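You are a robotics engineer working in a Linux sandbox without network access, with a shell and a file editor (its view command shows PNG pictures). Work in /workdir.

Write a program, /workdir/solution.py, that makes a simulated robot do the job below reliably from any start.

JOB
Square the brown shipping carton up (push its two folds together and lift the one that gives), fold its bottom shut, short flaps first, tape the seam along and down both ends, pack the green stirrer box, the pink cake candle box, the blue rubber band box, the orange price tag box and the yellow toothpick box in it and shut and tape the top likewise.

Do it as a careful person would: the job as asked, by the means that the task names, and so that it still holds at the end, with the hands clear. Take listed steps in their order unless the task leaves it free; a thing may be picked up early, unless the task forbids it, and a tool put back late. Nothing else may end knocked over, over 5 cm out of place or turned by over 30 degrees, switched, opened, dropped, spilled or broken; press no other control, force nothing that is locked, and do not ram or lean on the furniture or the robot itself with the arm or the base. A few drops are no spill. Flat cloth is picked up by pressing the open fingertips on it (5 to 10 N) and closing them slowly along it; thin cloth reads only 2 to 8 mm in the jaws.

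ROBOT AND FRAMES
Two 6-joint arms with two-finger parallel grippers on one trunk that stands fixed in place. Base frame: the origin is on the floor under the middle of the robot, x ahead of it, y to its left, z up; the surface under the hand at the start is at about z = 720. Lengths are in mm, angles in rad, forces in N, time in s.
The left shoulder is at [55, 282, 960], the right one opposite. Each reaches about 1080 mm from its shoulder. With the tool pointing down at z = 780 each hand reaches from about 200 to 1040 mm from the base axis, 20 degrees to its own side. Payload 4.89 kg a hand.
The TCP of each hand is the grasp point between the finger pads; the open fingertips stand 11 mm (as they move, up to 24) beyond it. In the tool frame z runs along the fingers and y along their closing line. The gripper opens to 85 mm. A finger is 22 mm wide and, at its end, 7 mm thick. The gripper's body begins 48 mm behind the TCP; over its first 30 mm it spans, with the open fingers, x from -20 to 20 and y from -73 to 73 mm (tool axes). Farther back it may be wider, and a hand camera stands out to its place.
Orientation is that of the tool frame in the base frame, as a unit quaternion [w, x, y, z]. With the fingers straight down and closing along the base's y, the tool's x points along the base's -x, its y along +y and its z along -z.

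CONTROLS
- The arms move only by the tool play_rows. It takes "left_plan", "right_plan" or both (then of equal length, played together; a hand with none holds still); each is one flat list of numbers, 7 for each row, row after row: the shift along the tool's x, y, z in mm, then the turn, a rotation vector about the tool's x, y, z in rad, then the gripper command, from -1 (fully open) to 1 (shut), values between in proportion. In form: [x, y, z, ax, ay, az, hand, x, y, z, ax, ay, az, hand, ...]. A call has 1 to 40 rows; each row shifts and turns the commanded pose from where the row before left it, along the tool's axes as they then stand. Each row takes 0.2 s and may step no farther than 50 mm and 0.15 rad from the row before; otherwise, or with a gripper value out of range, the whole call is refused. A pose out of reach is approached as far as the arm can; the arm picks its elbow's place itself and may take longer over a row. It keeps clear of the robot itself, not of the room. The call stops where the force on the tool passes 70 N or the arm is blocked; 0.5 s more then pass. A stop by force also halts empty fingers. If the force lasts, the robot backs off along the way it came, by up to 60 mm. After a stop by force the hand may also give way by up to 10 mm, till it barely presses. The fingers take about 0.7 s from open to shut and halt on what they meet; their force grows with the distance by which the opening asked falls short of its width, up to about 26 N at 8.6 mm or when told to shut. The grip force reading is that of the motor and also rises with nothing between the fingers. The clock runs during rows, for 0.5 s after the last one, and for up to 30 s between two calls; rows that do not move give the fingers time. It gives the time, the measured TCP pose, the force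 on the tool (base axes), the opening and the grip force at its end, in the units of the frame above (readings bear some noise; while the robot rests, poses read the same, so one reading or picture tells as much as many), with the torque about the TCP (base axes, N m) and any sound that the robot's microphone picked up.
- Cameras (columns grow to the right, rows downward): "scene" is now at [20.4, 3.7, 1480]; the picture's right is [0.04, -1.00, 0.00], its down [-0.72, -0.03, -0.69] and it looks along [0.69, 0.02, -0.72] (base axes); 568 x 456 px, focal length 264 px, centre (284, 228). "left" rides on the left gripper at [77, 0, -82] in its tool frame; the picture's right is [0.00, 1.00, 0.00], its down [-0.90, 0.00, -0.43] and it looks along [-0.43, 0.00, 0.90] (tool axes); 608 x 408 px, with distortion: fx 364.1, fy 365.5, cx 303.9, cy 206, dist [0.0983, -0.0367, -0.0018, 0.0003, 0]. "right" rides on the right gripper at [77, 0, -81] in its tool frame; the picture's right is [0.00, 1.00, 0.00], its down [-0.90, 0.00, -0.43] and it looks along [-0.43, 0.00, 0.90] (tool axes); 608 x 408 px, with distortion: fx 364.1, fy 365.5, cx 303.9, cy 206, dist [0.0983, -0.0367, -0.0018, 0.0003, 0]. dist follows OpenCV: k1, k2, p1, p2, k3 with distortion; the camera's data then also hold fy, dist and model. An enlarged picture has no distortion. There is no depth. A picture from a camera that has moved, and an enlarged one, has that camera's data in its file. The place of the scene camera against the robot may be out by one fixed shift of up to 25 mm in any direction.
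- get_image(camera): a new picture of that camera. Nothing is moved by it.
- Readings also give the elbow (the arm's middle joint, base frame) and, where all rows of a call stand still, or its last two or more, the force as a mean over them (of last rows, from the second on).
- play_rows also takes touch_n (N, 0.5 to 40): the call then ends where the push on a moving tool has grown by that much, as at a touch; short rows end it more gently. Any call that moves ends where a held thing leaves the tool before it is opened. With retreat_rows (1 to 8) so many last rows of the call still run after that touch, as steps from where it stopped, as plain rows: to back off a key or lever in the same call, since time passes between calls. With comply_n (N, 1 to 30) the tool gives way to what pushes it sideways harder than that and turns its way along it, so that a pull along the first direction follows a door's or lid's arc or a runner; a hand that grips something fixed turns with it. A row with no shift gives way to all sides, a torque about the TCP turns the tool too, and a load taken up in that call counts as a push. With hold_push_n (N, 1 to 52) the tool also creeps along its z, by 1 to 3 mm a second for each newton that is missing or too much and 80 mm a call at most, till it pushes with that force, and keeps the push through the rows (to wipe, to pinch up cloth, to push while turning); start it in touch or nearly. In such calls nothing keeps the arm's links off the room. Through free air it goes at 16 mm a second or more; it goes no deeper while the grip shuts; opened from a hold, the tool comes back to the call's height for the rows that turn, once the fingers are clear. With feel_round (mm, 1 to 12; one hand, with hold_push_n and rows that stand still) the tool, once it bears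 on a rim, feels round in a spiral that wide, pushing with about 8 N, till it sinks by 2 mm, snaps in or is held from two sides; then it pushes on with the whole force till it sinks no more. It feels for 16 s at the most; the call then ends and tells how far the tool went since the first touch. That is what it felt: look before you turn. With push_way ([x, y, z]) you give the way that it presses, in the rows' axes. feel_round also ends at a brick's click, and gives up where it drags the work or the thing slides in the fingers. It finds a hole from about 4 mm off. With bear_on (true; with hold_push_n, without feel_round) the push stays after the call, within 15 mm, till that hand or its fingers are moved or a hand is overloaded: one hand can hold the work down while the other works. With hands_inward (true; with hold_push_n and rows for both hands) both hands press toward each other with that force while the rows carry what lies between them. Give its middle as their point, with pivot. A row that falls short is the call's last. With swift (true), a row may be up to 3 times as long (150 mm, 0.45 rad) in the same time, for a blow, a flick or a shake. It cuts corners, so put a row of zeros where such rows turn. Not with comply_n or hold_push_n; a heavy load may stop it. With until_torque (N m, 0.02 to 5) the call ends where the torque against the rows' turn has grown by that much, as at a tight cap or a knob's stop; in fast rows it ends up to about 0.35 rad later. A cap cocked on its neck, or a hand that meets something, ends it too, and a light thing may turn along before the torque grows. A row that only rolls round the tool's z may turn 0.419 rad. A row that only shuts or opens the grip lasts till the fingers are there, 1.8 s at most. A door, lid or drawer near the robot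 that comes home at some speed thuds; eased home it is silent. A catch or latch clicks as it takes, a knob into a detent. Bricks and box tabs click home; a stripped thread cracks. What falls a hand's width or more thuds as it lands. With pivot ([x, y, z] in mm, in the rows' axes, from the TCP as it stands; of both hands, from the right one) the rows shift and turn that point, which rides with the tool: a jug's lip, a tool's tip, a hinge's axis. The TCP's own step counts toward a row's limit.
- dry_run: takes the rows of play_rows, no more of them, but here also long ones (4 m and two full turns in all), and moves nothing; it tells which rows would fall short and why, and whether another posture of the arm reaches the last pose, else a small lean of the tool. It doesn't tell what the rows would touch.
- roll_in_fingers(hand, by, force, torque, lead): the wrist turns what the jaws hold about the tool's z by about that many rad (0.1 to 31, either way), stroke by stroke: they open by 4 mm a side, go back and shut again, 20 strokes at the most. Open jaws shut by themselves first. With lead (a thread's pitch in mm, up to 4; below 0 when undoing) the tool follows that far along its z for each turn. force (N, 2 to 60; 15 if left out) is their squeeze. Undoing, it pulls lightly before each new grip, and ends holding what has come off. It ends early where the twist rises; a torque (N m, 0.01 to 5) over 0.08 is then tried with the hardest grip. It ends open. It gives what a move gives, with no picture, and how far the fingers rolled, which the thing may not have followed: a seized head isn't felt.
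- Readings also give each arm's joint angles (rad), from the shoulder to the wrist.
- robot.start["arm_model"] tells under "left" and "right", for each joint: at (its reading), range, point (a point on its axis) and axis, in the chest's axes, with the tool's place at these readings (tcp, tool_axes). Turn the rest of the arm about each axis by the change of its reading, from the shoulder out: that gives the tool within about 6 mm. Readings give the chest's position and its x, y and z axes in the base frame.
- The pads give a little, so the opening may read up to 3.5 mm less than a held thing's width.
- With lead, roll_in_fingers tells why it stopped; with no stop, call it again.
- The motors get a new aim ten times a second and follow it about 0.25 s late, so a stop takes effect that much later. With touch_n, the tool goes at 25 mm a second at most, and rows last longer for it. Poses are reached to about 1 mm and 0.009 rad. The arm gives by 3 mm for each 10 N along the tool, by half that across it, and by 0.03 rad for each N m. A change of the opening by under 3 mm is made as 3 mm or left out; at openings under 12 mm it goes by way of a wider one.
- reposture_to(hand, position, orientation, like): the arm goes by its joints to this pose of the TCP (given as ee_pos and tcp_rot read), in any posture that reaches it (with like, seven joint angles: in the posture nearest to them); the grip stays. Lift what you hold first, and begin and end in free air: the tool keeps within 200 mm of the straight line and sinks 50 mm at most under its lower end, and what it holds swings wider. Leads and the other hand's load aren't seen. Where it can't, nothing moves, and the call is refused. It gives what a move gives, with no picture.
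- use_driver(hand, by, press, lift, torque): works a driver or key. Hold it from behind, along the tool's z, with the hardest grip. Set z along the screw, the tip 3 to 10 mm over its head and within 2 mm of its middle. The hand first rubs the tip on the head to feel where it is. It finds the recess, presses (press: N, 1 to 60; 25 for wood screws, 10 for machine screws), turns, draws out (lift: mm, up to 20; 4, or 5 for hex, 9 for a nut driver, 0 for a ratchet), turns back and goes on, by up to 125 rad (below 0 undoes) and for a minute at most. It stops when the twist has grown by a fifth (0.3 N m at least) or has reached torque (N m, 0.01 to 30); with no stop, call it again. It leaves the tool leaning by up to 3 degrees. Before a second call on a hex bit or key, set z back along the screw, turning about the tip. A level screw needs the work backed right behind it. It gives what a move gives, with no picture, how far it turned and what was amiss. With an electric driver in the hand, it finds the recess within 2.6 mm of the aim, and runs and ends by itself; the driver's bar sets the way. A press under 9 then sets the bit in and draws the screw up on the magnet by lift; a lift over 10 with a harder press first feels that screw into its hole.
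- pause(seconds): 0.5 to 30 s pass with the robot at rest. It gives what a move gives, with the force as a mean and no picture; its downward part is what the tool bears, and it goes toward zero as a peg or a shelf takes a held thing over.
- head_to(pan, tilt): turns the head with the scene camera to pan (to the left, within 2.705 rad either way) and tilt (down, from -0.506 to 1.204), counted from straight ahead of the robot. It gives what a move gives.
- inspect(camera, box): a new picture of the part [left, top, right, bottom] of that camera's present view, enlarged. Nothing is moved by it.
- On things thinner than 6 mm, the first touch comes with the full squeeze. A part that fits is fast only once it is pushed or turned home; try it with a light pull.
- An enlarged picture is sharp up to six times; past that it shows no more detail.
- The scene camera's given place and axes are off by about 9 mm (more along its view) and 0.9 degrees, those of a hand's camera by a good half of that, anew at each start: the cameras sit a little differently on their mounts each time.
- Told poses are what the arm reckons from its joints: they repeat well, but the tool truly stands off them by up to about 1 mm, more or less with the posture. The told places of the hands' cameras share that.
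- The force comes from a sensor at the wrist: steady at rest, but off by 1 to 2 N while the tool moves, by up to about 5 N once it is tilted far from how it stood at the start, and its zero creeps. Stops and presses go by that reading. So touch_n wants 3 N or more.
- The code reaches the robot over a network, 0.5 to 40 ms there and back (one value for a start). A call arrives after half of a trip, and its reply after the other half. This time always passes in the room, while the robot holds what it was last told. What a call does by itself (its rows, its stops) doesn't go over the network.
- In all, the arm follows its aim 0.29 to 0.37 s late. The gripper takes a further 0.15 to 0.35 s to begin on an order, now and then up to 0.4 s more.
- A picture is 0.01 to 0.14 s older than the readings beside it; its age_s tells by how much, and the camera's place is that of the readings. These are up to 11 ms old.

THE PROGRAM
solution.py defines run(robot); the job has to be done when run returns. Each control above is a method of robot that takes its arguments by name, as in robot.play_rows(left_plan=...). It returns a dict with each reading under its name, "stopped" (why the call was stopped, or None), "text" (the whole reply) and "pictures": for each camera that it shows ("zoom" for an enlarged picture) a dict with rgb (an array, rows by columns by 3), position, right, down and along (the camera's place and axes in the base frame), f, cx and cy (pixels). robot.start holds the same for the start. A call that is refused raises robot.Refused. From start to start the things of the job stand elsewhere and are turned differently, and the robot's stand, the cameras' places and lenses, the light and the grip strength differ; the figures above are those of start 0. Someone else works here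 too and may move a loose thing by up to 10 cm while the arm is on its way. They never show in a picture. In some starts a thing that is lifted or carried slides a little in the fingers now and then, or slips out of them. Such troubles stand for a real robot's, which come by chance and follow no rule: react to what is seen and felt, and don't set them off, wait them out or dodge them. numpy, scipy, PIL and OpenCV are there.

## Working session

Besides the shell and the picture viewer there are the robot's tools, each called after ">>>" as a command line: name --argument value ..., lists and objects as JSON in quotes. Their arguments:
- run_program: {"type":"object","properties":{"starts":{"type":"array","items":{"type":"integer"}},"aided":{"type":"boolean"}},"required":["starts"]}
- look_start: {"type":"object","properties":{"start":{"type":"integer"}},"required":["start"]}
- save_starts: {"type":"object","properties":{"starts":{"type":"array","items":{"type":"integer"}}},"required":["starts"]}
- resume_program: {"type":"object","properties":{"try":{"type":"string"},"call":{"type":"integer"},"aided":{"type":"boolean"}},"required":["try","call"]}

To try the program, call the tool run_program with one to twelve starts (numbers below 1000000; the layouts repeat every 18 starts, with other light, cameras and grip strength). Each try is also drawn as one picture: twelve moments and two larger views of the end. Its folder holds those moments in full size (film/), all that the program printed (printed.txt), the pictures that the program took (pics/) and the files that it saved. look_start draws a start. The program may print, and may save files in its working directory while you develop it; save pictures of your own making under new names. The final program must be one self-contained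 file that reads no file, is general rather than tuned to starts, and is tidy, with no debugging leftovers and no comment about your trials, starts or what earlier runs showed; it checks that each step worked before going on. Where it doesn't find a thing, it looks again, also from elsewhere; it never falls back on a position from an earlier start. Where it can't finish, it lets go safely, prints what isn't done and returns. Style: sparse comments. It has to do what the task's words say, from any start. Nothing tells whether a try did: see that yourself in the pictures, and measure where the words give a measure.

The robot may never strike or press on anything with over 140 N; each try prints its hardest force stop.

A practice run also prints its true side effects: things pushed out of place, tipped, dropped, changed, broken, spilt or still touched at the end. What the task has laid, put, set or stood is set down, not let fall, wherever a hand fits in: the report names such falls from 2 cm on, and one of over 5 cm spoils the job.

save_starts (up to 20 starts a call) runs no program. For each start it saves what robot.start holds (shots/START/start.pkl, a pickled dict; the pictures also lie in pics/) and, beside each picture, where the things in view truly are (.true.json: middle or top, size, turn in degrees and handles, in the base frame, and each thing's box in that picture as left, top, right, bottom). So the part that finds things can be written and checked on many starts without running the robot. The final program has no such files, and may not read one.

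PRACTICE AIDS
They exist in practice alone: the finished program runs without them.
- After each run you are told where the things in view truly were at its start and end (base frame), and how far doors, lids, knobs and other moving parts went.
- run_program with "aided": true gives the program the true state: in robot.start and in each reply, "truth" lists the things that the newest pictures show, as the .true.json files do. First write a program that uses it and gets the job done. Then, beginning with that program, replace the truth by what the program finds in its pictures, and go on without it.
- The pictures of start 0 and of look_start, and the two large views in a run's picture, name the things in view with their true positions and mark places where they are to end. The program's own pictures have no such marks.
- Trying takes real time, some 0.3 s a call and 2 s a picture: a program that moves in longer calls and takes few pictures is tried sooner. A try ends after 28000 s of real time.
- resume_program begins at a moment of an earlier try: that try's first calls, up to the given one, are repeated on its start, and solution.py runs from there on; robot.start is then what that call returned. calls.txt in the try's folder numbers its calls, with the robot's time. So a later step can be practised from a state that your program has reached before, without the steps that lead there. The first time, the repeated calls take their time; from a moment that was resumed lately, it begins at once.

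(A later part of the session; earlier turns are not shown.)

```bash
cd /workdir; cat dev/job.py
```

```text
# ---------------------------------------------------------------- the job

FOOT = 90.  # where the lower middle crease of the flat carton ends, from its middle
BITE = 17.  # how far the fingertips reach down the goods
HAND_OUTLINE = np.array([(x, s * y, z) for s in (1, -1) for x, y, z in (
    (11, 38, 21), (-11, 38, 21), (14, 60, -27), (-14, 60, -27), (20, 68, -80), (-20, 68, -80),
    (-53, 25, -83), (-53, 25, -120), (100, 20, -85), (100, 20, -116))], float)
CARRY = TABLE + SHUT_END + OPEN_END + 45


def on_flap(angle, radius, lean=0.):
    """(inward, up) from the hinge of a fingertip that pushes a flap's outer face; 0 degrees is upright."""
    if angle >= -lean:
        return V(radius * sin(angle) - SKIN * cos(angle), radius * cos(angle) + SKIN * sin(angle))
    return on_flap(angle, FLAP, -angle) + (FLAP - radius) * V(sin(lean), -cos(lean))


def arc(start, end, step=8.):
    return np.linspace(start, end, int(np.ceil(abs(end - start) / step)) + 1)[1:]


def in_reach(hand, pose):
    wrist = pose[0] - 242 * pose[1][:, 2]
    return np.linalg.norm(wrist - V(60, 420 * SIDE[hand], 960)) < 897


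class Job:
    def __init__(self, robot):
        self.arms = Arms(robot)
        self.eyes = Eyes(robot, self.arms)
        self.boards = self.edge = self.lane = self.spot = self.box = self.gun = None
        self.put_back = self.gun_way = self.holding = None

    def both(self, *pairs, **options):
        return self.arms.move(*map(list, zip(*pairs)), **options)

    def clear(self):
        """Hands high, out of the scene camera's way."""
        self.arms.move(left=(V(660, 300, TABLE + 450), DOWN, OPEN), right=(V(660, -260, TABLE + 450), DOWN, OPEN))

    def park(self, *hands):
        """Fingers down beside the carton: the way between postures that lie half a turn apart."""
        self.arms.move(**{h: (V(self.edge + 90, self.lane + SIDE[h] * 240, TABLE + 260), DOWN) for h in hands or HANDS})

    def survey(self):
        a, e = self.arms, self.eyes
        for distance, by_hand in ((380, False), (340, True), (420, False)):
            if by_hand:
                self.clear()
                a.move(right=looking_at(V(800, -60, TABLE), DOWN, 600))
                rough = e.boards(*e.hands('right'))
            self.clear()
            whole = e.table()
            if not by_hand:
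                rough = e.boards(whole)
            log('rough', rough)
            sightings = [(h, e.scene(board_model(h)(rough[h]), 50)) for h in HANDS]
            for turn, back, inward in ((50, 20, -10), (0, 0, 60), (-90, 20, 40)):
                a.move(**{h: looking_at(V(rough[h][0] - back, rough[h][1] - SIDE[h] * inward, BOARD_TOP),
                                        Rz(SIDE[h] * turn) @ DOWN, distance) for h in HANDS})
                sightings += zip(HANDS, e.hands(*HANDS))
            self.boards = e.calibrate(sightings, rough)
            self.edge = self.boards and e.front_edge(whole, self.boards['left'](-160, 0)[0])
            if self.edge:
                break
            e.forget()
        else:
            raise Trouble('the goods boards and the table edge were not found')
        self.gun = e.gun(whole)
        self.lane = max(-118., (self.boards['left'](0, -75)[1] + self.boards['right'](0, 55)[1]) / 2)
        self.spot = np.clip(700., self.edge + 100, self.edge + 140), self.lane
        log('survey', self.edge, self.lane, self.gun and (self.gun.o, self.gun.yaw))

    def at_spot(self, height):
        return Frame((*self.spot, TABLE + height), 0)

    def see_carton(self, model, guess, more, hands=()):
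        """Finds the carton again; returns its frame and its further figures."""
        a, e = self.arms, self.eyes
        x = e.carton(model, guess, more, hands)
        if x is None and hands:
            a.move(right=looking_at(guess(-30, 0, SHUT_END), flat_side('right', 30), 380))
            x = e.carton(model, guess, more, hands)
        elif x is None:
            free = {h: a.aim[h] for h in HANDS if not a.holds(h)}
            self.park(*free)
            a.move(**{h: looking_at(guess.o, flat_side(h, 15), 440) + (OPEN,) for h in free})
            x = e.carton(model, guess, more, tuple(free))
            self.park(*free)
            a.move(**free)
        if x is None:
            raise Trouble('the carton is not to be seen as it should be')
        return Frame((x[0], x[1], guess.o[2]), x[2]), x[3:]

    def see_standing(self, guess, *flaps, hands=()):
        box, more = self.see_carton(standing_model(guess.o[2] - TABLE), guess, (0, *flaps), hands)
        if abs(more[0]) > 12:
            raise Trouble('the carton is out of square')
        box.flaps = more[1:]
        return box

    # ---- squaring up

    def see_flat(self):
        a, e = self.arms, self.eyes
        flat = e.flat()
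        if not flat:
            self.clear()
            flat = e.flat()
        if not flat:
            a.move(right=looking_at(V(self.edge + 160, self.lane, TABLE), DOWN, 460))
            flat = e.flat('right')
        if not flat:
            raise Trouble('the flat carton was not found')
        return flat

    def lay_out(self):
        """Slides the flat carton to where there is room for a hand at each fold."""
        a, board = self.arms, self.boards['right']
        goal = Frame((board(-90, 55)[0] + 12, max(board(-90, 55)[1], board(50, 55)[1]) + 179, TABLE), 0)
        grip = lambda f, z: tip_at(f(0, 0, z), f.R @ DOWN, OPEN)
        flat = self.see_flat()
        for tries in range(7):
            miss = goal.o - flat.o
            if np.all(abs(V(*miss[:2], flat.yaw)) < V(5, 3, 1.5) * (1 + 0.25 * max(0, tries - 2))):
                return flat
            a.move(right=[grip(flat, 120), grip(flat, 26)] if a.aim['right'][0][2] > TABLE + 150 else grip(flat, 26))
            before, flat = flat, self.see_flat()
            if not flat.near(before, 10, 4) or not a.move(right=grip(flat, 2), step=5, touch=4):
                a.move(right=grip(before, 160))
                continue
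            z = a.aim['right'][0][2] - reach(OPEN) - TABLE - 5
            way, yaw = [flat], np.clip(-0.2 * flat.yaw, -2, 2)
            if np.linalg.norm(miss) < 20:  # it turns only while it slides, hence a detour
                way.append(Frame(goal.o + V(18, 10, 0), yaw))
            way.append(Frame(goal.o + np.clip(0.08 * (goal.o - way[-1].o), -8, 8), yaw))
            a.move(right=[grip(f, z) for f in way], step=14, turn=0.04)
            a.move(right=grip(way[-1], 70))
            flat = self.see_flat()
        raise Trouble('the flat carton could not be slid into place')

    def square_up(self):
        for _ in range(3):
            flat = self.lay_out()
            if self.push_open(flat):
                guess = Frame(flat(0, FOOT - 55, END_WALL), flat.yaw)
                self.box, (skew,) = self.see_carton(lying_model(OPEN_END), guess, (0,))
                if abs(skew) > 20:
                    raise Trouble('the carton sprang back')
                return
        raise Trouble('the flat carton does not stay in its place')

    def push_open(self, flat):
        """Pushes the folds together, lifts the left one, and bends the creases past square so that they stay."""
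        a = self.arms

        def fold(hand, y, z, lean):
            x, gap = (-4, 44.) if hand == 'left' else (-32, SHUT)
            return tip_at(flat(x, y, z), flat.R @ flat_side(hand, lean), gap, -11)

        a.move(left=[fold('left', 179, 90, 2), fold('left', 179, 18, 2)],
               right=[fold('right', -183, 90, -1), fold('right', -183, 18, -1)])
        again = self.eyes.flat()
        if again and not again.near(flat, 7, 3):
            a.move(**{h: a.by(h, 150 * UP) for h in HANDS})
            self.park()
            return False
        a.move(left=fold('left', 179, -4, 2), step=4, touch=3)
        floor = a.pose('left')[0][2] - fold('left', 179, 0.5, 2)[0][2]
        log('floor', floor)
        a.move(left=fold('left', 179, floor + 3.5, 2), right=fold('right', -183, floor + 1.2, -1), step=8)

        def opened(angle):
            """The hands at the two folds, with the left wall pair standing at this angle."""
            foot = V(np.interp(angle, [0, 20, 80], [-35, -35, FOOT]), 3.5)
            high, low = foot + 210 * V(cos(angle), sin(angle)), foot - V(140, 0)
            span = np.linalg.norm(high - low)
            press = max(5., span - 328) / 2
            high = high + (low - high) / span * press
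            lean = np.interp(angle, [0, 30, 100], [-1, -1, 42])
            lift = 1.2 + 22 * max(0., sin(lean))
            slack = 3.5 * sin(angle) - min(press, np.interp(angle, [40, 90], [12, 1])) + lift * max(0., -cos(angle))
            return fold('left', high[0], floor + high[1], 2), fold('right', low[0] - slack, floor + lift, lean)

        a.move(*opened(0), step=3)
        log('push', a.force('left'), a.force('right'))
        for angles in (arc(0, 12, 2), arc(12, 40, 4), arc(40, 100, 5)):
            self.both(*map(opened, angles), step=20)
            log('opened', angles[-1], a.force('left'), a.force('right'), note(self))

        def on_top(angle, above):
            point = flat(-4, FOOT + 210 * cos(angle) - 45, floor + 3.5 + 210 * sin(angle) + above)
            return tip_at(point, flat.R @ flat_side('right', 32), 44., 11)

        a.move(right=[fold('right', -112, 60, 30), fold('right', -120, 240, 22), on_top(100, 40), on_top(100, 14)])
        log('alone', a.force('left'), note(self))
        free = a.force('right')
        if not a.move(right=on_top(100, -8), step=3, touch=3):
            raise Trouble('the carton did not stand up')
        top = (a.aim['right'][0] - on_top(100, 0)[0])[2] - 3
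        a.move(right=on_top(100, top), step=3)
        log('top', top, a.force('left'), a.force('right'), note(self))
        a.move(left=[a.by('left', V(0, 15, 5)), a.by('left', V(0, 70, 40))], step=20)
        log('right alone', a.force('right'), note(self))
        for angle in arc(100, 134, 4):
            # With less weight on it, the carton would roll over instead of bending.
            top -= np.clip(0.3 * (5 - (a.force('right') - free)[2]), -0.3, 0.7)
            a.move(right=on_top(angle, top))
            log('over', angle, top, a.force('right') - free, note(self) if angle > 124 else '')
        a.rest(8)
        a.move(right=[on_top(t, top) for t in arc(134, 86, 4)])
        log('back', a.force('right'), note(self))
        a.move(right=[on_top(84, 10), on_top(84, 50)], step=10)
        self.park()
        log('rest', note(self))
        return True

    # ---- turning over

    def tumble(self, start, goal, below, ahead, roll=-45, nearer=0.):
        """Takes the carton between both hands and turns it by a quarter, its near end going up."""
        def palms(frame, roll, half, turned=0.):
            poses, (along, _, high) = [], Ry(turned) @ V(-nearer, 0, 0)
            for s in (1, -1):
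                out, up = V(0, s, 0), Ry(roll) @ UP
                z, x = -cos(30) * out - sin(30) * up, -sin(30) * out + cos(30) * up
                poses.append(tip_at(frame(along, s * half, high), frame.R @ np.array([x, np.cross(z, x), z]).T, 50., 11))
            return poses

        raised = lambda f, z: Frame(f.o + z * UP, f.yaw)
        hold = HALF_Y + SKIN - 4
        self.both(palms(raised(start, 110), roll / 2, 120), palms(start, roll, 100))
        self.both(palms(start, roll, hold), step=6)
        log('squeeze', self.arms.force('left'), self.arms.force('right'))
        way = []
        for t in np.r_[0, arc(0, 90, 7.5)]:
            o = start.o + (goal.o - start.o) * t / 90
            o[2] = TABLE + below * cos(t) + ahead * sin(t) + 8
            way.append(palms(Frame(o, start.yaw + (goal.yaw - start.yaw) * t / 90), t + roll, hold, t))
        self.both(*way, step=30)
        log('turned', self.arms.force('left'), self.arms.force('right'))
        self.both(palms(raised(goal, -0.5), 90 + roll, hold, 90), step=3)
        self.both(palms(goal, 90 + roll, 85, 90), step=6)
        self.both(palms(raised(goal, 100), 10, 120))
        log('tumbled', note(self))

    def stand_bottom_up(self):
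        self.tumble(self.box, self.at_spot(OPEN_END), END_WALL, OPEN_END)
        self.park()
        self.box = self.see_standing(self.at_spot(OPEN_END), 0, 0)

    def turn_over(self):
        self.park()
        self.tumble(self.see_standing(self.box), self.at_spot(END_WALL), OPEN_END, END_WALL)
        lying, _ = self.see_carton(lying_model(SHUT_END), self.at_spot(END_WALL), (0,))
        self.tumble(lying, self.at_spot(SHUT_END), END_WALL, SHUT_END, -60, 15)
        self.park()
        self.box = self.see_standing(self.at_spot(SHUT_END), 0, 0)

    # ---- flaps

    def rest_beside(self, *hands):
        self.arms.move(**{h: (self.box(-20, SIDE[h] * 250, OPEN_END + 80), flat_side(h)) for h in hands or HANDS})

    def spread(self):
        """Bends the long flaps outward, which makes room for the hands' cameras."""
        box = self.box

        def inside(angle, radius=50., clear=0.):
            out, up = on_flap(angle, radius) - V(clear, 0)
            return [tip_at(box(0, SIDE[h] * (HALF_Y + out), LONG_HINGE + up), box.R @ flat_side(h, 22), SHUT, 11)
                    for h in HANDS]

        self.both(inside(0, 130, 0), inside(0, 90, 16), inside(0, 50, 16))
        self.both(*map(inside, arc(0, 100)), step=15)
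        log('spread', note(self))
        self.both(*map(inside, arc(100, 40, 10)), inside(15, 130))
        self.rest_beside()

    def gather(self):
        """Brings the spread long flaps upright again."""
        a, box = self.arms, self.box

        def outside(angle, clear=0.):
            inward, up = on_flap(angle, 58) - V(clear, 0)
            return [tip_at(box(0, SIDE[h] * (HALF_Y - inward), LONG_HINGE + up), box.R @ flat_side(h, 3), SHUT, -11)
                    for h in HANDS]

        self.both([shifted(p, 90 * UP) for p in outside(-65, 12)], outside(-65, 12))
        self.both(*map(outside, arc(-65, 6)), step=12)
        log('gather', a.force('left'), a.force('right'), note(self))
        a.rest(4)
        self.both(*map(outside, arc(6, -45, 10)), [shifted(p, 80 * UP) for p in outside(-45, 12)])

    def set_flaps(self, bend, angle):
        """Bends the long flaps till they are seen to rest near this angle."""
        for _ in range(3):
            bend()
            self.box = self.see_standing(self.box, angle, angle)
            if np.all(abs(self.box.flaps - angle) < 20):
                return
        raise Trouble('the long flaps do not stay as they were bent')

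    def shut(self):
        """Folds the short flaps, then the long ones; ends with the left hand holding both long flaps down."""
        a, box = self.arms, self.box

        def near(angle, radius=62., clear=0.):
            inward, up = on_flap(angle, radius) - V(clear, 0)
            return tip_at(box(inward - HALF_X, 34, SHORT_HINGE + up), box.R @ flat_side('left', 12), OPEN, 11, -OPEN / 2)

        def far(angle, radius=44., clear=0.):
< truncated lines 315-468 >
...   def ready_gun(self):
        """Has the gun in hand; takes it anew where it sits badly."""
        for tries in range(3):
            if not self.has_gun():
                self.take_gun()
            seat = self.gun_in_hand()
            log('sag', seat)
            if seat and (abs(seat[0]) < 6.5 or tries == 2):
                return seat
            if self.has_gun():
                self.put_gun()
        raise Trouble('the roller of the tape gun is not to be seen')

    def draw_strip(self, sag, lever):
        """One strip toward the robot: up the far end, along the seam, down the near end. False if none came off."""
        a, box = self.arms, self.box
        end, top, low = END_WALL + ROLLER_R, SHUT_END + ROLLER_R, SHUT_END - 58
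        a.move(left=self.holding, step=4)  # any stop in between has eased this hand too

        def gun(x, z, lean):
            axes = box.R @ Ry(90 - lean) @ Rx(90)
            return box(x, 0, z) + axes @ lever, axes @ Ry(-sag) @ GUN_AXES, SHUT

        def roller():
            p, R = a.pose('right')
            return box.local(p - R @ (Ry(-sag) @ GUN_AXES).T @ lever)

        def roll(stations, into, give, off):
            """Runs the roller through (x, z, lean, force); off is how far the aim lies inside the face."""
            for i, (x, z, lean, force) in enumerate(stations):
                for _ in range(9):
                    a.move(right=gun(*V(x, z) + off * into, lean), step=7)
                    push = -(box.R.T @ (a.force('right') - free))[[0, 2]] @ into
                    log('  roll %.0f %.0f off %.1f push %.1f gap %.1f' % (x, z, off, push, a.gap('right')), roller(), a.force('left'))
                    off += give * np.clip(force - push, -4, 4) + (2 if push < 1 else 0)
                    if abs(force - push) < 1.5 or i and push > 3:
                        break
                else:
                    raise Trouble('the roller does not bear on the carton')
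            return off

        a.move(right=[gun(end + 14, top + 35, 5), gun(end + 14, low, 5)])
        free = a.force('right')
        roll([(end, z, 5, 5.5) for z in (low, low + 18, low + 36, low + 50)], V(-1, 0), 1.4, 4)
        far = roller()[0] - ROLLER_R + 2.5
        a.move(right=[gun(far + 14, low + 52, 5), gun(far + 14, top + 6, 5), gun(far - 10, top + 6, 8)], step=7)
        free = a.force('right')
        down = roll([(far - x, top, 8, 9) for x in (10, 45, 75, 105, 135)], V(0, -1), 0.42, 2)
        beside = box(40, 165, SHUT_END + 95), box.R @ flat_side('left', 25), OPEN
        a.move(left=[a.by('left', V(-15, 0, 40)), shifted(beside, V(-110, 0, 0)), beside])
        if not self.eyes.taped(*self.eyes.hands('left'), box, range(45, 100, 10), [0]).any():
            a.move(left=[shifted(beside, V(-110, 0, 0)), (box(-110, 40, SHUT_END + 80), box.R @ Ry(-30) @ DOWN, 54.)])
            self.hold_seam()
            a.move(right=gun(far - 120, top + 45, 5))
            return False
        leaning = (145, 12, 8.5), (165, 24, 8), (185, 36, 7), (205, 48, 6.5)
        down = roll([(far - x, top, lean, force) for x, lean, force in leaning], V(0, -1), 0.45, down)
        self.hold(tip_at(box(35, 40, SHUT_END), box.R @ flat_side('left', 25), 54., 11), 16)
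        near = far - 2 * END_WALL
        a.move(right=[gun(near - 10, top - down, 48), gun(near - 20, top - down - 2, 48),
                      gun(near - 20, SHUT_END - 6, 48)], step=5)
        free = a.force('right')
        roll([(near - ROLLER_R, z, 48, 5.5) for z in (SHUT_END - 7, low + 36, low + 18, low)], V(1, 0), 1.1, 4)
        a.move(right=[gun(near - 26, low, 48), gun(near - 38, low + 12, 36), gun(near - 38, SHUT_END - 10, 22),
                      gun(near - 35, top + 45, 5)], step=25)
        a.move(left=[a.by('left', V(0, 10, 30)), a.by('left', V(-40, 170, 100))])
        a.move(right=self.gun_way[-1])
        return True

    def strip_lies(self):
        """Whether tape shows along the seam and down both ends."""
        a, e = self.arms, self.eyes
        self.box = box = self.see_standing(self.box)
        view = e.scene(standing_model(box.o[2] - TABLE)((*box.o[:2], box.yaw, 0)), 10)
        if not (e.taped(view, box, range(-98, 99, 7), [0]).all() and e.taped(view, box, [-END_WALL], range(-38, -7, 5)).all()):
            return False
        beside, R = a.aim['left'], box.R @ Ry(-25) @ Rz(180) @ DOWN
        a.move(left=(box(END_WALL + 58, 95, SHUT_END + 160) - R @ CAMERA, R, SHUT))
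        far_end = e.taped(*e.hands('left'), box, [END_WALL], range(-38, -13, 6)).mean() > 0.5
        a.move(left=beside)
        return far_end

    def tape(self):
        a = self.arms
        for _ in range(3):
            seat = self.ready_gun()
            try:
                if not self.draw_strip(*seat):
                    continue
            except Trouble:
                if self.has_gun():
                    raise
                a.move(right=a.by('right', 80 * UP))
                continue
            if self.strip_lies():
                return self.put_gun()
            a.move(left=(self.box(-110, 40, SHUT_END + 90), self.box.R @ Ry(-30) @ DOWN, 54.))
            self.hold_seam()
        raise Trouble('the tape does not lie along the whole seam')

    # ---- packing

    def seek(self, name, tops, stage):
        """Looks for one of the goods, more thoroughly at each stage."""
        a, e = self.arms, self.eyes
        levels = BOARD_TOP, TABLE
        if stage == 0:
            return e.goods(name, [e.table()], enough=0.7)
        if stage == 2:
            a.move(left=(self.box(0, 0, OPEN_END + 90), flat_side('left'), OPEN))
            views, levels = e.hands('left'), {TABLE + 4 * SKIN, *tops.values()}
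        else:
            out, z = 260 if stage == 1 else 190, CARRY + 50 * stage
            a.move(**{h: (V(min(self.boards[h].o[0], 800), self.lane + SIDE[h] * out, z), flat_side(h), OPEN) for h in HANDS})
            views = e.hands(*HANDS) + [e.table()]
        found = e.goods(name, views, levels, fallen=True)
        self.rest_beside()
        return found

    def clears(self, pose):
        """Whether the hand keeps off the open carton and its spread flaps."""
        x, y, z = self.box.local(pose[0] + HAND_OUTLINE @ pose[1].T).T
        return not np.any((abs(x) < END_WALL + 6) & (abs(y) < HALF_Y + 8 + np.clip(z - 30, 0, 52)) & (z < OPEN_END))

    def grasp(self, hand, thing, size, along=0., play=15.):
        """The poses above and at a box, to take it across its width; they lean as far as reach and room need."""
        level = thing.R @ Rz(wrap(thing.yaw + 90 - 30 * SIDE[hand]) + 30 * SIDE[hand] - thing.yaw) @ flat_side(hand)
        for about_x, about_y in sorted(product(range(-24, 25, 3), range(-33, 34, 3)), key=np.linalg.norm):
            p, R, _ = tip_at(thing(along, 0, size[2] / 2 - BITE), level @ Rx(about_x) @ Ry(about_y), size[1])
            poses = [(p - back * R[:, 2], R, min(OPEN, size[1] + play + abs(about_x) / 3)) for back in (105, 40, 0)]
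            if all(in_reach(hand, pose) and self.clears(pose) for pose in poses):
                return poses

    def nudge(self, hand, thing, size, way):
        """Presses the fingertips on a box and slides it off what crowds it; returns where it should be now."""
        a, shift = self.arms, 28 * way * V(1, 1, 0)
        on_top = tip_at(thing(0, 0, size[2] / 2) - size[1] / 5 * way, a.aim[hand][1], SHUT)
        a.go(hand, [shifted(on_top, 50 * UP), shifted(on_top, 14 * UP)], step=20)
        if a.go(hand, shifted(on_top, -10 * UP), step=3, touch=3):
            a.go(hand, [a.by(hand, -2 * UP), a.by(hand, shift - 2 * UP)], step=6)
        a.go(hand, a.by(hand, 40 * UP))
        return Frame(thing.o + shift, thing.yaw)

    def pick(self, hand, name, thing, size):
        """Takes the box and lifts it; returns its size and its seat in the hand, or None."""
        a, e = self.arms, self.eyes
        hover = lambda point: a.go(hand, (V(min(point[0], 820), point[1], CARRY), flat_side(hand)))
        seat, way_out, play = None, None, 15
        hover(thing.o)
        for _ in range(7):
            poses = self.grasp(hand, thing, size)
            if not poses:
                break
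            a.go(hand, poses[0])
            view, = e.hands(hand)
            before, (thing, size) = thing, e.goods_near(name, thing, size, view) or (None, size)
            poses = thing and self.grasp(hand, thing, size, e.room(thing, size, view), play)
            if not poses:
                break
            if way_out is not None and thing.near(before, 5, 6):
                thing, way_out, play = self.nudge(hand, thing, size, way_out), None, 23
                continue
            way_out = None
            if not thing.near(before, 14, 12):
                continue
            above, close, at = poses
            a.go(hand, close)
            free = a.moment(hand)
            if a.go(hand, at, step=15, touch=5):
                way_out = at[1][:, 1] * np.sign((a.moment(hand) - free) @ at[1][:, 0])
                log(name, 'touch', a.aim[hand][0] - at[0], a.force(hand), 100 * (a.moment(hand) - free), way_out)
                continue
            a.grip(hand, SHUT)
            log(name, 'gap', a.gap(hand), thing.o, thing.yaw)
            if abs(a.gap(hand) - size[1] + 1.5) < 4:
                x, _, z = thing.R[:, 0] @ at[1]
                seat = np.r_[(thing.o - at[0]) @ at[1] * V(1, 0, 1), np.degrees(np.arctan(-z / x))]
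                self.put_back = lambda: self.set_down(hand, above[:2], at, size)
                a.go(hand, above[:2], step=30)
                break
            a.grip(hand, at[2])
        if a.aim[hand][0][2] < TABLE + 100:
            a.go(hand, (a.aim[hand][0] - 80 * a.aim[hand][1][:, 2],))
        hover(a.aim[hand][0])
        if seat is not None and a.gap(hand) > size[1] - 7:
            return size, seat

    def set_down(self, hand, above, at, size):
        a = self.arms
        a.go(hand, [(V(*a.aim[hand][0][:2], CARRY),), (V(*above[0][:2], CARRY),), above])
        a.go(hand, at[:2], step=10, touch=3)
        a.grip(hand, size[1] + 12.)
        a.go(hand, [above, (V(*above[0][:2], CARRY),)])

    def place(self, hand, name, size, seat, end, level):
        """Sets the held box down across the carton, at one end; returns where it is seen there."""
        a, e = self.arms, self.eyes
        for tries in range(3):
            self.box = box = self.see_standing(self.box, *self.box.flaps)
            over = V(*box(-25, 0)[:2], CARRY), box.R @ flat_side(hand)
            a.go(hand, over)
            if a.gap(hand) < size[1] - 7:
                return None
            seat = e.held(name, size, hand, seat)
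            if abs(seat[0]) > 24 or abs(seat[3]) > 30:
                break
            tilt, play = np.clip(seat[3], -6, 6), max(0, 62 - size[0] / 2)
            aside = np.clip(SIDE[hand] * seat[0], -play, play)
            lying = Frame(V(*box(end * min(46, 70 - size[1] / 2), aside)[:2], level + size[2] / 2), box.yaw + 90)
            # The hand leans toward the middle, so that its body clears the end wall.
            for lean in (7, 11, 15)[:2 + end]:
                R = box.R @ Ry(-lean * end) @ flat_side(hand) @ Ry(-tilt)
                p = lying.o + UP * (1.5 + size[1] / 2 * sin(lean) + size[0] / 2 * abs(sin(seat[3] - tilt))) - R @ seat[:3]
                if in_reach(hand, (p, R)):
                    break
            above = p - 105 * R[:, 2], R
            a.go(hand, above, step=25)
            a.go(hand, (p,), step=15, touch=3.5)
            short = a.aim[hand][0][2] - p[2]
            log(name, 'down', short, seat, lean, a.force(hand))
            if short < 10 + 4 * tries:
                a.grip(hand, size[1] + 6.)
                self.put_back = None
                a.go(hand, [(a.aim[hand][0] - 30 * R[:, 2],), above, over], step=30)
                a.go(hand, shifted(over, 25 * UP) + (OPEN,))
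                return e.goods_near(name, lying, size, *e.hands(hand))
            a.go(hand, [above, over], step=25)
            self.rest_beside(hand)
        self.put_back()

    def pack(self):
        """Two stacks, one on each of the bottom's short flaps."""
        self.set_flaps(self.spread, -47)
        tops = {end: TABLE + 4 * SKIN for end in (1, -1)}
        for name, end in zip(GOODS, (1, -1, 1, -1, -1)):
            found, stage = None, 0
            for _ in range(16):
                if not found:
                    found, stage = self.seek(name, tops, stage % 4), stage + 1
                    continue
                thing, size = found
                x, y, _ = self.box.local(thing.o)
                if abs(x) < HALF_X and abs(y) < HALF_Y:
                    break
                if tops[end] + size[2] > TABLE + SHUT_END + SHORT_HINGE:
                    end = min(tops, key=tops.get)
                hand, found = 'left' if y > 0 else 'right', None
                held = self.pick(hand, name, thing, size)
                if held:
                    found, stage = self.place(hand, name, *held, end, tops[end]), 2
                self.put_back = None
                self.rest_beside(hand)
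            else:
                raise Trouble('the %s box could not be packed' % name)
            points = corners([block(thing.o, thing.R, size)])
            for side in tops:
                if (side * self.box.local(points)[:, 0]).max() > 22:
                    stacked = tops[side] + size[2]
                    tops[side] = stacked if abs(points[:, 2].max() - stacked) < 8 else max(tops[side], points[:, 2].max())
            log(name, 'packed', self.box.local(thing.o), tops, note(self, name))
        self.box = self.see_standing(self.box, *self.box.flaps)
        self.set_flaps(self.gather, -10)

    def let_go(self):
        """Lays down what is held and takes the hands away."""
        a = self.arms
        raised = lambda hand: a.go(hand, a.by(hand, UP * np.clip(TABLE + 330 - a.aim[hand][0][2], 40, 180)), step=20)
        for action in (lambda: raised('right'), lambda: raised('left'), self.put_back):
            try:
                action and action()
            except (Trouble, a.robot.Refused) as trouble:
                print('While letting go:', trouble)


def run(robot):
    job = Job(robot)
    steps = [('find the things', job.survey),
             ('square the carton up', job.square_up),
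             ('stand it bottom up', job.stand_bottom_up),
             ('shut the bottom', job.shut),
             ('tape the bottom', job.tape),
             ('turn it over', job.turn_over),
             ('pack the goods', job.pack),
             ('shut the top', job.shut),
             ('tape the top', job.tape)]
    for i, (_, step) in enumerate(steps):
        try:
            step()
        except Exception as trouble:
            job.let_go()
            print('Stopped: %s. Not done: %s.' % (trouble, ', '.join(name for name, _ in steps[i:])))
            return
    print('The carton is packed, shut and taped.')
```

```bash
cd /workdir; cat dev/core.py dev/eyes.py
```

```text
"""Squares up a shipping carton, tapes its bottom, packs five boxes in it, and shuts and tapes its top.

Lengths are in mm and angles in degrees. Things are found by fitting their known shapes to the edges in the pictures.
"""
import re
from itertools import product

import cv2
import numpy as np
from scipy.optimize import least_squares
from scipy.spatial import ConvexHull
from scipy.spatial.transform import Rotation

HANDS = ('left', 'right')
SIDE = {'left': 1, 'right': -1}
DOWN = np.diag([-1., 1., -1.])
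OPEN, SHUT = 85., 0.


class Trouble(Exception):
    pass


def V(*a):
    return np.array(a, float)


def Rx(deg):
    return Rotation.from_euler('x', deg, degrees=True).as_matrix()


def Ry(deg):
    return Rotation.from_euler('y', deg, degrees=True).as_matrix()


def Rz(deg):
    return Rotation.from_euler('z', deg, degrees=True).as_matrix()


def sin(deg):
    return np.sin(np.radians(deg))


def cos(deg):
    return np.cos(np.radians(deg))


def wrap(deg, period=180):
    return (deg + period / 2) % period - period / 2


UP, CAMERA = V(0, 0, 1), V(77, 0, -82)


def reach(gap):
    """How far the fingertips stand beyond the TCP at this opening."""
    return 23.7 - 57.15 * (0.9936 - np.sqrt(1 - (gap / 114.3 - 0.113) ** 2))


def tip_at(point, R, gap, x=0., y=0.):
    """The pose that puts the point (x, y) of the fingertips' plane on the given point."""
    return point - R @ V(x, y, reach(gap)), R, gap


def flat_side(hand, lean=0.):
    """Fingers down, closing along x, camera outward, leaning outward."""
    return Rx(-SIDE[hand] * lean) @ Rz(-90 * SIDE[hand]) @ DOWN


def looking_at(point, R, distance):
    """The pose with these axes whose camera looks at the point."""
    return point - R @ (CAMERA + distance * V(-0.43, 0, 0.9)), R


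def shifted(pose, by):
    return (pose[0] + by,) + tuple(pose[1:])


class Arms:
    """Straight-line moves of both hands. A pose is (position, axes, opening)."""

    def __init__(self, robot):
        self.robot, self.now, self.row = robot, robot.start, 0
        self.aim = {h: self.pose(h) + (min(self.gap(h), OPEN),) for h in HANDS}

    def pose(self, hand):
        w, x, y, z = self.now[hand + '_tcp_rot']
        return V(*self.now[hand + '_ee_pos']), Rotation.from_quat([x, y, z, w]).as_matrix()

    def force(self, hand):
        return V(*self.now[hand + '_contact_force'])

    def moment(self, hand):
        return V(*self.now[hand + '_moment'])

    def gap(self, hand):
        return self.now[hand + '_finger_gap']

    def holds(self, hand):
        return self.aim[hand][2] == SHUT and self.gap(hand) > 10

    def lag(self, hand):
        return self.pose(hand)[0] - self.aim[hand][0]

    def rest(self, seconds=0.5):
        self.now = self.robot.pause(seconds=seconds)

    def play(self, paths, **options):
        """Plays one pose a row; returns why it stopped, or None."""
        count, first = len(next(iter(paths.values()))), 0
        while first < count:
            plans, last = {}, min(count, first + 40)
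            for hand, path in paths.items():
                (p, R, _), rows = self.aim[hand], []
                for p1, R1, gap in path[first:last]:
                    rows += [*R.T @ (p1 - p), *Rotation.from_matrix(R.T @ R1).as_rotvec(), 1 - 2 * gap / OPEN]
                    p, R = p1, R1
                plans[hand + '_plan'] = [round(float(v), 5) for v in rows]
                self.aim[hand] = path[last - 1]
            self.now = self.robot.play_rows(**plans, **options)
            why = self.now['stopped']
            if why:
                row = re.search(r'row (\d+)', why)
                self.row = first + (int(row.group(1)) if row else 1) - 1
                for hand in HANDS:
                    gap = paths[hand][min(self.row, count - 1)][2] if hand in paths else self.aim[hand][2]
                    self.aim[hand] = self.pose(hand) + (gap,)
                return why
            first = last

    def rows(self, ways, step, turn):
        at = {h: self.aim[h] for h in ways}
        paths = {h: [] for h in ways}
        for i in range(max(map(len, ways.values()))):
            goal = {h: (tuple(w[min(i, len(w) - 1)]) + at[h][len(w[min(i, len(w) - 1)]):]) for h, w in ways.items()}
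            spin = {h: Rotation.from_matrix(at[h][1].T @ goal[h][1]).as_rotvec() for h in ways}
            n = max(max(np.linalg.norm(goal[h][0] - at[h][0]) / step, np.linalg.norm(spin[h]) / turn) for h in ways)
            n = max(1, int(np.ceil(n)))
            for h in ways:
                paths[h] += [(at[h][0] + (goal[h][0] - at[h][0]) * k / n,
                              at[h][1] @ Rotation.from_rotvec(spin[h] * k / n).as_matrix(), goal[h][2])
                             for k in range(1, n + 1)]
            at = goal
        return paths

    def move(self, left=None, right=None, step=45., turn=0.14, touch=None):
        """Goes through the poses (a short tuple keeps the rest). With touch, returns whether it touched."""
        ways = {h: w if isinstance(w, list) else [w] for h, w in zip(HANDS, (left, right)) if w is not None}
        paths = self.rows(ways, step, turn)
        for _ in range(6):
            why = self.play(paths, **({'touch_n': touch} if touch else {}))
            if not why:
                break
            if 'left the tool' in why:
                paths = self.rows({h: path[self.row:] or path[-1:] for h, path in paths.items()}, 48, 0.145)
            elif touch and 'as much as was asked' in why:
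                return True
            else:
                raise Trouble(why)
        for hand in ways:
            if np.linalg.norm(self.lag(hand)) > 25:
                self.aim[hand] = self.pose(hand) + self.aim[hand][2:]
                raise Trouble('the %s hand fell short of its aim' % hand)
        return False

    def go(self, hand, way, **options):
        return self.move(**{hand: way}, **options)

    def by(self, hand, shift):
        return (self.aim[hand][0] + shift,)

    def grip(self, hand, gap):
        self.play({hand: [self.aim[hand][:2] + (gap,)]})


# ---------------------------------------------------------------- finding things

def grid(xs, ys, zs):
    return np.stack(np.meshgrid(xs, ys, zs, indexing='ij'), -1).reshape(-1, 3)


def extent(view, pixels, z):
    """Middle, yaw, length and width of a patch that lies at height z."""
    (x, y), (a, b), angle = cv2.minAreaRect(np.float32(view.back(pixels, z)[:, :2]))
    return V(x, y, z), wrap(angle + 90 * (b > a)), max(a, b), min(a, b)


class Map:
    """The table from above, as one view shows it."""
    CELL = 4.

    def __init__(self, view, z):
        self.view = view
        xs, ys = np.arange(420, 1200, self.CELL), np.arange(-760, 560, self.CELL)
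        self.places = np.dstack(np.meshgrid(xs, ys, [z], indexing='ij'))

    def cover(self, *colours):
        return self.view.sample(np.float32(np.max([self.view.mask(c) for c in colours], 0)), self.view.project(self.places))

    def beyond(self, x, size, places=None):
        offsets = (self.places[..., :2] if places is None else places) - x[:2]
        return np.max(abs(offsets @ Rz(x[2])[:2, :2]) - V(*size) / 2, -1)

    def rectangle(self, cover, size, turn):
        """The x, y and yaw of the rectangle that suits the cover best."""
        n = int(np.hypot(*size) / 2 / self.CELL) + 6
        offsets, best = np.moveaxis(np.mgrid[-n:n + 1, -n:n + 1], 0, -1) * self.CELL, (-1, None)
        for yaw in range(-turn, turn + 1, 3):
            out = self.beyond(V(0, 0, yaw), size, offsets)
            body, rim, ring = out < 0, (out < 0) & (out > -16), (out > 0) & (out < 12)
            kernel = np.float32(body / body.sum() + rim / rim.sum() - ring / ring.sum())
            score = cv2.filter2D(cover, -1, kernel, borderType=cv2.BORDER_CONSTANT)
            if score.max() > best[0]:
                best = score.max(), V(*self.places.reshape(-1, 3)[score.argmax(), :2], yaw)
        return best[1]


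class Eyes:
    """Each finder returns None where the pictures do not bear it out."""

    def __init__(self, robot, arms):
        self.robot, self.arms = robot, arms
        self.fix = {camera: np.zeros(6) for camera in ('scene',) + HANDS}
        self.gain, self.seen_boards = {}, None
        robot.head_to(pan=0., tilt=0.8)
        arms.rest()
        self.whole = self.view('scene', robot.get_image(camera='scene'))

    def view(self, camera, reply):
        """A camera's first picture sets its white balance, by the grey of the table."""
        picture, = reply['pictures'].values()
        if camera not in self.gain:
            raw = View(picture, self.fix[camera])
            pixels = raw.project(grid(range(660, 1000, 8), range(-560, 340, 8), [TABLE]))
            colours = raw.sample(raw.rgb, pixels[raw.inside(pixels)][None])[0]
            grey = (colours.min(1) > 0.7 * colours.max(1)) & (colours.max(1) < 0.55)
            self.gain[camera] = TABLE_GREY / np.median(colours[grey], 0) if grey.sum() > 100 else 1.
        return View(picture, self.fix[camera], self.gain[camera])

    def forget(self):
        for fix in self.fix.values():
            fix[:] = 0

    def hands(self, *hands):
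        self.arms.rest()
        return [self.view(h, self.robot.get_image(camera=h)) for h in hands]

    def scene(self, shape, margin):
        """An enlarged picture of the shape and its surroundings."""
        pixels = self.whole.project(corners([(middle, axes, half + margin) for middle, axes, half in shape]))
        box = np.clip([pixels.min(0), pixels.max(0)], 0, self.whole.size).ravel()
        return self.view('scene', self.robot.inspect(camera='scene', box=[int(v) for v in box]))

    def table(self):
        return self.scene([block(V(800, -130, TABLE), np.eye(3), (520, 1040, 0))], 10)

    def boards(self, view):
        """Rough places of the goods boards, one on either side of the flat carton."""
        above, size = Map(view, BOARD_TOP - 3), (2 * OPEN_END, 350)
        flat = above.rectangle(above.cover('wood'), size, 45)
        cover = above.cover('wood', *GOODS) * (above.beyond(flat, size) > 3)
        beside = lambda hand: abs(above.places[..., 1] - flat[1] - SIDE[hand] * 280) < 120
        return {h: above.rectangle(np.float32(cover * beside(h)), BOARDS[h], 24) for h in HANDS}

    def calibrate(self, sightings, rough):
        """Corrects the three cameras so that all (hand, view) pairs agree on that hand's board; returns the boards."""
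        def shapes(x):
            for i, fix in enumerate(self.fix.values()):
                fix[:] = x[6 + 6 * i:12 + 6 * i]
            return {h: board_model(h)(x[3 * i:3 * i + 3]) for i, h in enumerate(HANDS)}

        def misses(x):
            shape = shapes(x)
            return np.concatenate([line.misses(shape[h]) for h, line in lines])

        prior = x = np.r_[rough['left'], rough['right'], np.zeros(18)]
        spread = np.r_[[50, 50, 10] * 2, 15, 15, 20, [12] * 3, ([4, 4, 7] + [7] * 3) * 2]
        lines = [(h, Silhouette(view, board_model(h)(search(board_model(h), rough[h], [view], 60, 5))).snap(16))
                 for h, view in sightings]
        for kind, span in ((Silhouette, 10), (Silhouette, 4), (Outline, 1.5), (Outline, 1.5), (Outline, 1.5)):
            x = solve(misses, x, prior, spread)
            shape = shapes(x)
            lines = [(h, kind(view, shape[h]).snap(span)) for h, view in sightings]
        shares = V(*[line.found(shape[h]) / max(20, line.asked) for h, line in lines])
        log('calibrated', x, 100 * shares)
        if shares.min() > 0.45 and shares.mean() > 0.68 and np.all(abs(x - prior) < 5 * spread):
            self.seen_boards = {h: Frame((*x[3 * i:3 * i + 2], BOARD_TOP), x[3 * i + 2]) for i, h in enumerate(HANDS)}
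            return self.seen_boards

    def floor(self, point):
        on_board = any(np.all(2 * abs(board.local(point)[:2]) < BOARDS[h]) for h, board in self.seen_boards.items())
        return BOARD_TOP if on_board else TABLE

    def front_edge(self, view, behind):
        """Where the table's wooden rim lies, this side of the given x."""
        above = Map(view, TABLE)
        xs, ys = above.places[:, 0, 0], above.places[0, :, 1]
        rim = (above.cover('rim')[:, abs(ys + 130) < 400].mean(1) > 0.75) & (xs < behind)
        return xs[rim].max() + Map.CELL / 2 if rim.any() else None

    def flat(self, *hands):
        near = hands and self.hands(*hands)
        above = Map(near[0] if near else self.table(), TABLE + 10)
        x = above.rectangle(above.cover('wood'), (2 * OPEN_END, 350), 45)
        views = near or [self.scene(flat_model(x), 50)]
        x, share = fit(flat_model, search(flat_model, x, views, (72, 30), 6), (5, 5, 3), views)
        log('flat', x, share)
        if share > 0.52:
            return Frame((x[0], x[1], TABLE), x[2])

    def carton(self, model, guess, more, hands=()):
        """The carton's figures; more holds first guesses of those after the yaw."""
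        start = V(*guess.o[:2], guess.yaw, *more)
        near = hands and self.hands(*hands)
        for span, turn, step in ((27, 9, 3.), (120, 30, 6.)):
            views = near or [self.scene(model(start), span)]
            x = search(model, start, views, span, turn, step)
            x, share = fit(model, x, (6, 6, 3, 5, 8, 8)[:len(x)], views, reaches=(6, 4, 3, 2, 1.5))
            log('carton', x, share)
            if share > (0.4 if hands else 0.66):
                return x

    def goods_at(self, name, size, x, views, span, turn):
        """Fits a box near x; returns how well it shows, and its figures."""
        model = goods_model(size)
        x = search(model, x, views, span, turn, 2.)
        x, share = fit(model, x, (5, 5, 5, 0.3, 0.7, 0.1), views, reaches=(3, 3, 2, 1.5), within=1.2)
        middle, axes, half = model(x)[0]
        top = middle + (grid(np.linspace(-0.9, 0.9, 15), np.linspace(-0.85, 0.85, 9), [1]) * half) @ axes.T
        coloured = max(view.share(view.mask(name, glare), top) * (1 - glare / 2) for view in views for glare in (0, 0.55))
        label = max(view.share(np.uint8((view.hsv[..., 1] < 0.25) & (view.hsv[..., 2] > 0.45)), top) for view in views)
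        return share * min(1, coloured / 0.16) * min(1, coloured + label + 0.3) * (1 if label > 0.1 else 0.75), x

    def goods_near(self, name, thing, size, view):
        worth, x = self.goods_at(name, size, (*thing.o[:2], thing.yaw, thing.o[2], thing.pitch, 0), [view], 16, 12)
        log(name, 'near', x, worth)
        if worth > 0.65:
            return Frame((x[0], x[1], x[3]), x[2], x[4]), size
        return self.goods(name, [view], [thing.o[2] - size[2] / 2], size != GOODS[name])

    def goods(self, name, views, levels=(BOARD_TOP, TABLE), fallen=False, enough=0.55):
        """Looks for a box that rests at one of these levels; returns its frame and its size in that frame."""
        a, b, c = GOODS[name]
        best = enough, None, None
        for size, level in product(((a, b, c), (a, c, b), (b, c, a))[:3 if fallen else 1], levels):
            tried = []
            for middle, yaw, length, width in (extent(view, pixels, level + 0.75 * size[2])
                                               for view in views for pixels in view.blobs(name, level + size[2], 300)[:3]):
                if 0.5 * size[0] < length < a + 55 and all(np.linalg.norm(middle - t) > 20 for t in tried) and best[0] < 0.88:
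                    tried.append(middle)
                    for turn in (0, 90)[:2 if width > 0.7 * length else 1]:
                        start = *middle[:2], yaw + turn, level + size[2] / 2, 0, 0
                        worth, x = self.goods_at(name, size, start, views, 18, 36)
                        worth -= 0.05 * (size[1] != b) + 0.13 * (level in (TABLE, BOARD_TOP) and level != self.floor(middle))
                        log(name, size, x, worth)
                        best = max(best, (worth, x, size), key=lambda found: found[0])
        _, x, size = best
        return size and (Frame((x[0], x[1], x[3]), x[2], x[4]), size)

    def room(self, thing, size, view):
        """Where along the box the fingers keep farthest off its neighbours."""
        taken = cv2.morphologyEx(np.max([view.mask(c) for c in (*GOODS, 'red')], 0), cv2.MORPH_CLOSE, np.ones((9, 9), np.uint8))
        beside, most = size[1] / 2 + np.arange(8, 25, 4), min(size[0] / 2 - 16, 68 - size[0] / 2)
        fingers = lambda x: thing.o + grid(x + np.arange(-14, 15, 4), np.r_[beside, -beside], [size[2] / 2 - 6]) @ thing.R.T
        return min(np.linspace(-most, most, 7), key=lambda x: view.share(taken, fingers(x)) + 0.001 * abs(x))

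    def held(self, name, size, hand, usual):
        """Where a held box sits: its middle in the tool's axes, and how far it is turned between the fingers."""
        view, = self.hands(hand)
        p, R = self.arms.pose(hand)
        mask = cv2.medianBlur(view.mask(name), 7)
        patches = [c for c in cv2.findContours(mask, cv2.RETR_EXTERNAL, cv2.CHAIN_APPROX_NONE)[0]
                   if cv2.contourArea(c) > 500 and abs(c[..., 0].mean() - view.centre[0]) < 90]
        hull = cv2.convexHull(np.vstack(patches))[:, 0] if patches else np.zeros((1, 2))
        sides = zip(hull, np.roll(hull, 1, 0))
        rim = np.vstack([np.linspace(a, b, int(np.linalg.norm(b - a) / 8) + 1, False) for a, b in sides])
        rim = rim[view.inside(rim, 4)]
        if len(rim) < 30:
            return usual
        rim = view.rays(rim) @ view.axes

        def misses(x):
            points = (corners([block(p + R @ x[:3], R @ Ry(x[3]), size)]) - view.eye) @ view.axes
            return (rim @ ConvexHull(points[:, :2] / points[:, 2:]).equations.T).max(1) * view.focal[0] / 3

        x = solve(misses, usual, usual, V(4, 1, 3, 3))
        log('held', usual, x - usual, np.median(abs(misses(x))), np.mean(abs(misses(x)) < 1))
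        return x * V(1, 0, 1, 1) if np.mean(abs(misses(x)) < 1) > 0.7 else usual

    def gun(self, view):
        """By its red handle and the red hub of its roll."""
        patches = view.blobs('red', GUN_MIDDLE, 1200)
        handles = [e for e in (extent(view, p, GUN_MIDDLE) for p in patches) if 110 < e[2] < 185 and e[3] < 65]
        hubs = [e for e in (extent(view, p, GUN_MIDDLE + HUB[2]) for p in patches) if 55 < e[3] and e[2] < 85]
        for handle, along, _, _ in handles:
            for hub, _, _, _ in hubs:
                seen, known = (hub - handle)[:2], (HUB - HANDLE)[:2]
                yaw = wrap(np.degrees(np.arctan2(*seen[::-1]) - np.arctan2(*known[::-1])), 360)
                if abs(np.linalg.norm(seen) - np.linalg.norm(known)) < 14 and abs(wrap(yaw - along)) < 10:
                    return Frame((hub + handle - Rz(yaw) @ (HUB + HANDLE)) / 2, yaw)

    def roller(self, place, axes):
        """How far the held gun's roller is from this place, along the gun's x and z."""
        view = self.scene([block(place, axes, (0, 0, 0))], 95)
        axis = axes[:, 2]
        toward = view.eye - place - axis * ((view.eye - place) @ axis)
        toward /= np.linalg.norm(toward)
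        down = np.cross(axis, toward) * np.sign(np.cross(axis, toward) @ axes[:, 0])
        rows, columns = np.arange(-50, 50.1, 0.5), np.arange(-92, 92.1, 0.5)
        points = place + 0.8 * ROLLER_R * toward + rows[:, None, None] * down + columns[:, None] * axis
        cover = view.sample(np.float32(view.mask('tape')), view.project(points))
        t, s = np.mgrid[-20:20.1:0.5, -32:32.1:0.5]
        band = (t < ROLLER_R) & (abs(s) < 24)
        zones = (band & (t > -8), 1), ((t > ROLLER_R) & (abs(s) < 24), -0.5), ((abs(t - 2) < 10) & (abs(s) > 24), -0.5)
        score = cv2.filter2D(cover, -1, np.float32(sum(zone * weight / zone.sum() for zone, weight in zones)))[40:-40, 64:-64]
        row, column = np.unravel_index(score.argmax(), score.shape)
        log('roller', rows[40 + row] / (down @ axes[:, 0]), columns[64 + column], score.max())
        if score.max() > 0.6:
            return V(rows[40 + row] / (down @ axes[:, 0]), columns[64 + column])

    def taped(self, view, box, xs, zs):
        """Whether the seam is warmer in colour than the card on both sides of it, at each of these places (z from the top)."""
        ys = np.arange(-60, 61, 2)
        places = np.array([box.o + grid([x], ys, [SHUT_END + z]) @ box.R.T for x, z in product(xs, zs)])
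        warmth = view.sample(view.warmth, view.project(places))
        zone = lambda middle, half: np.median(warmth[:, abs(ys - middle) < half], 1)
        lead = max((zone(y, 16) - np.maximum(zone(y - 38, 9), zone(y + 38, 9)) for y in range(-12, 13, 4)), key=np.mean)
        log('tape', '%.2f %.2f' % (np.median(lead), lead.min()))
        return lead > 0.12
```

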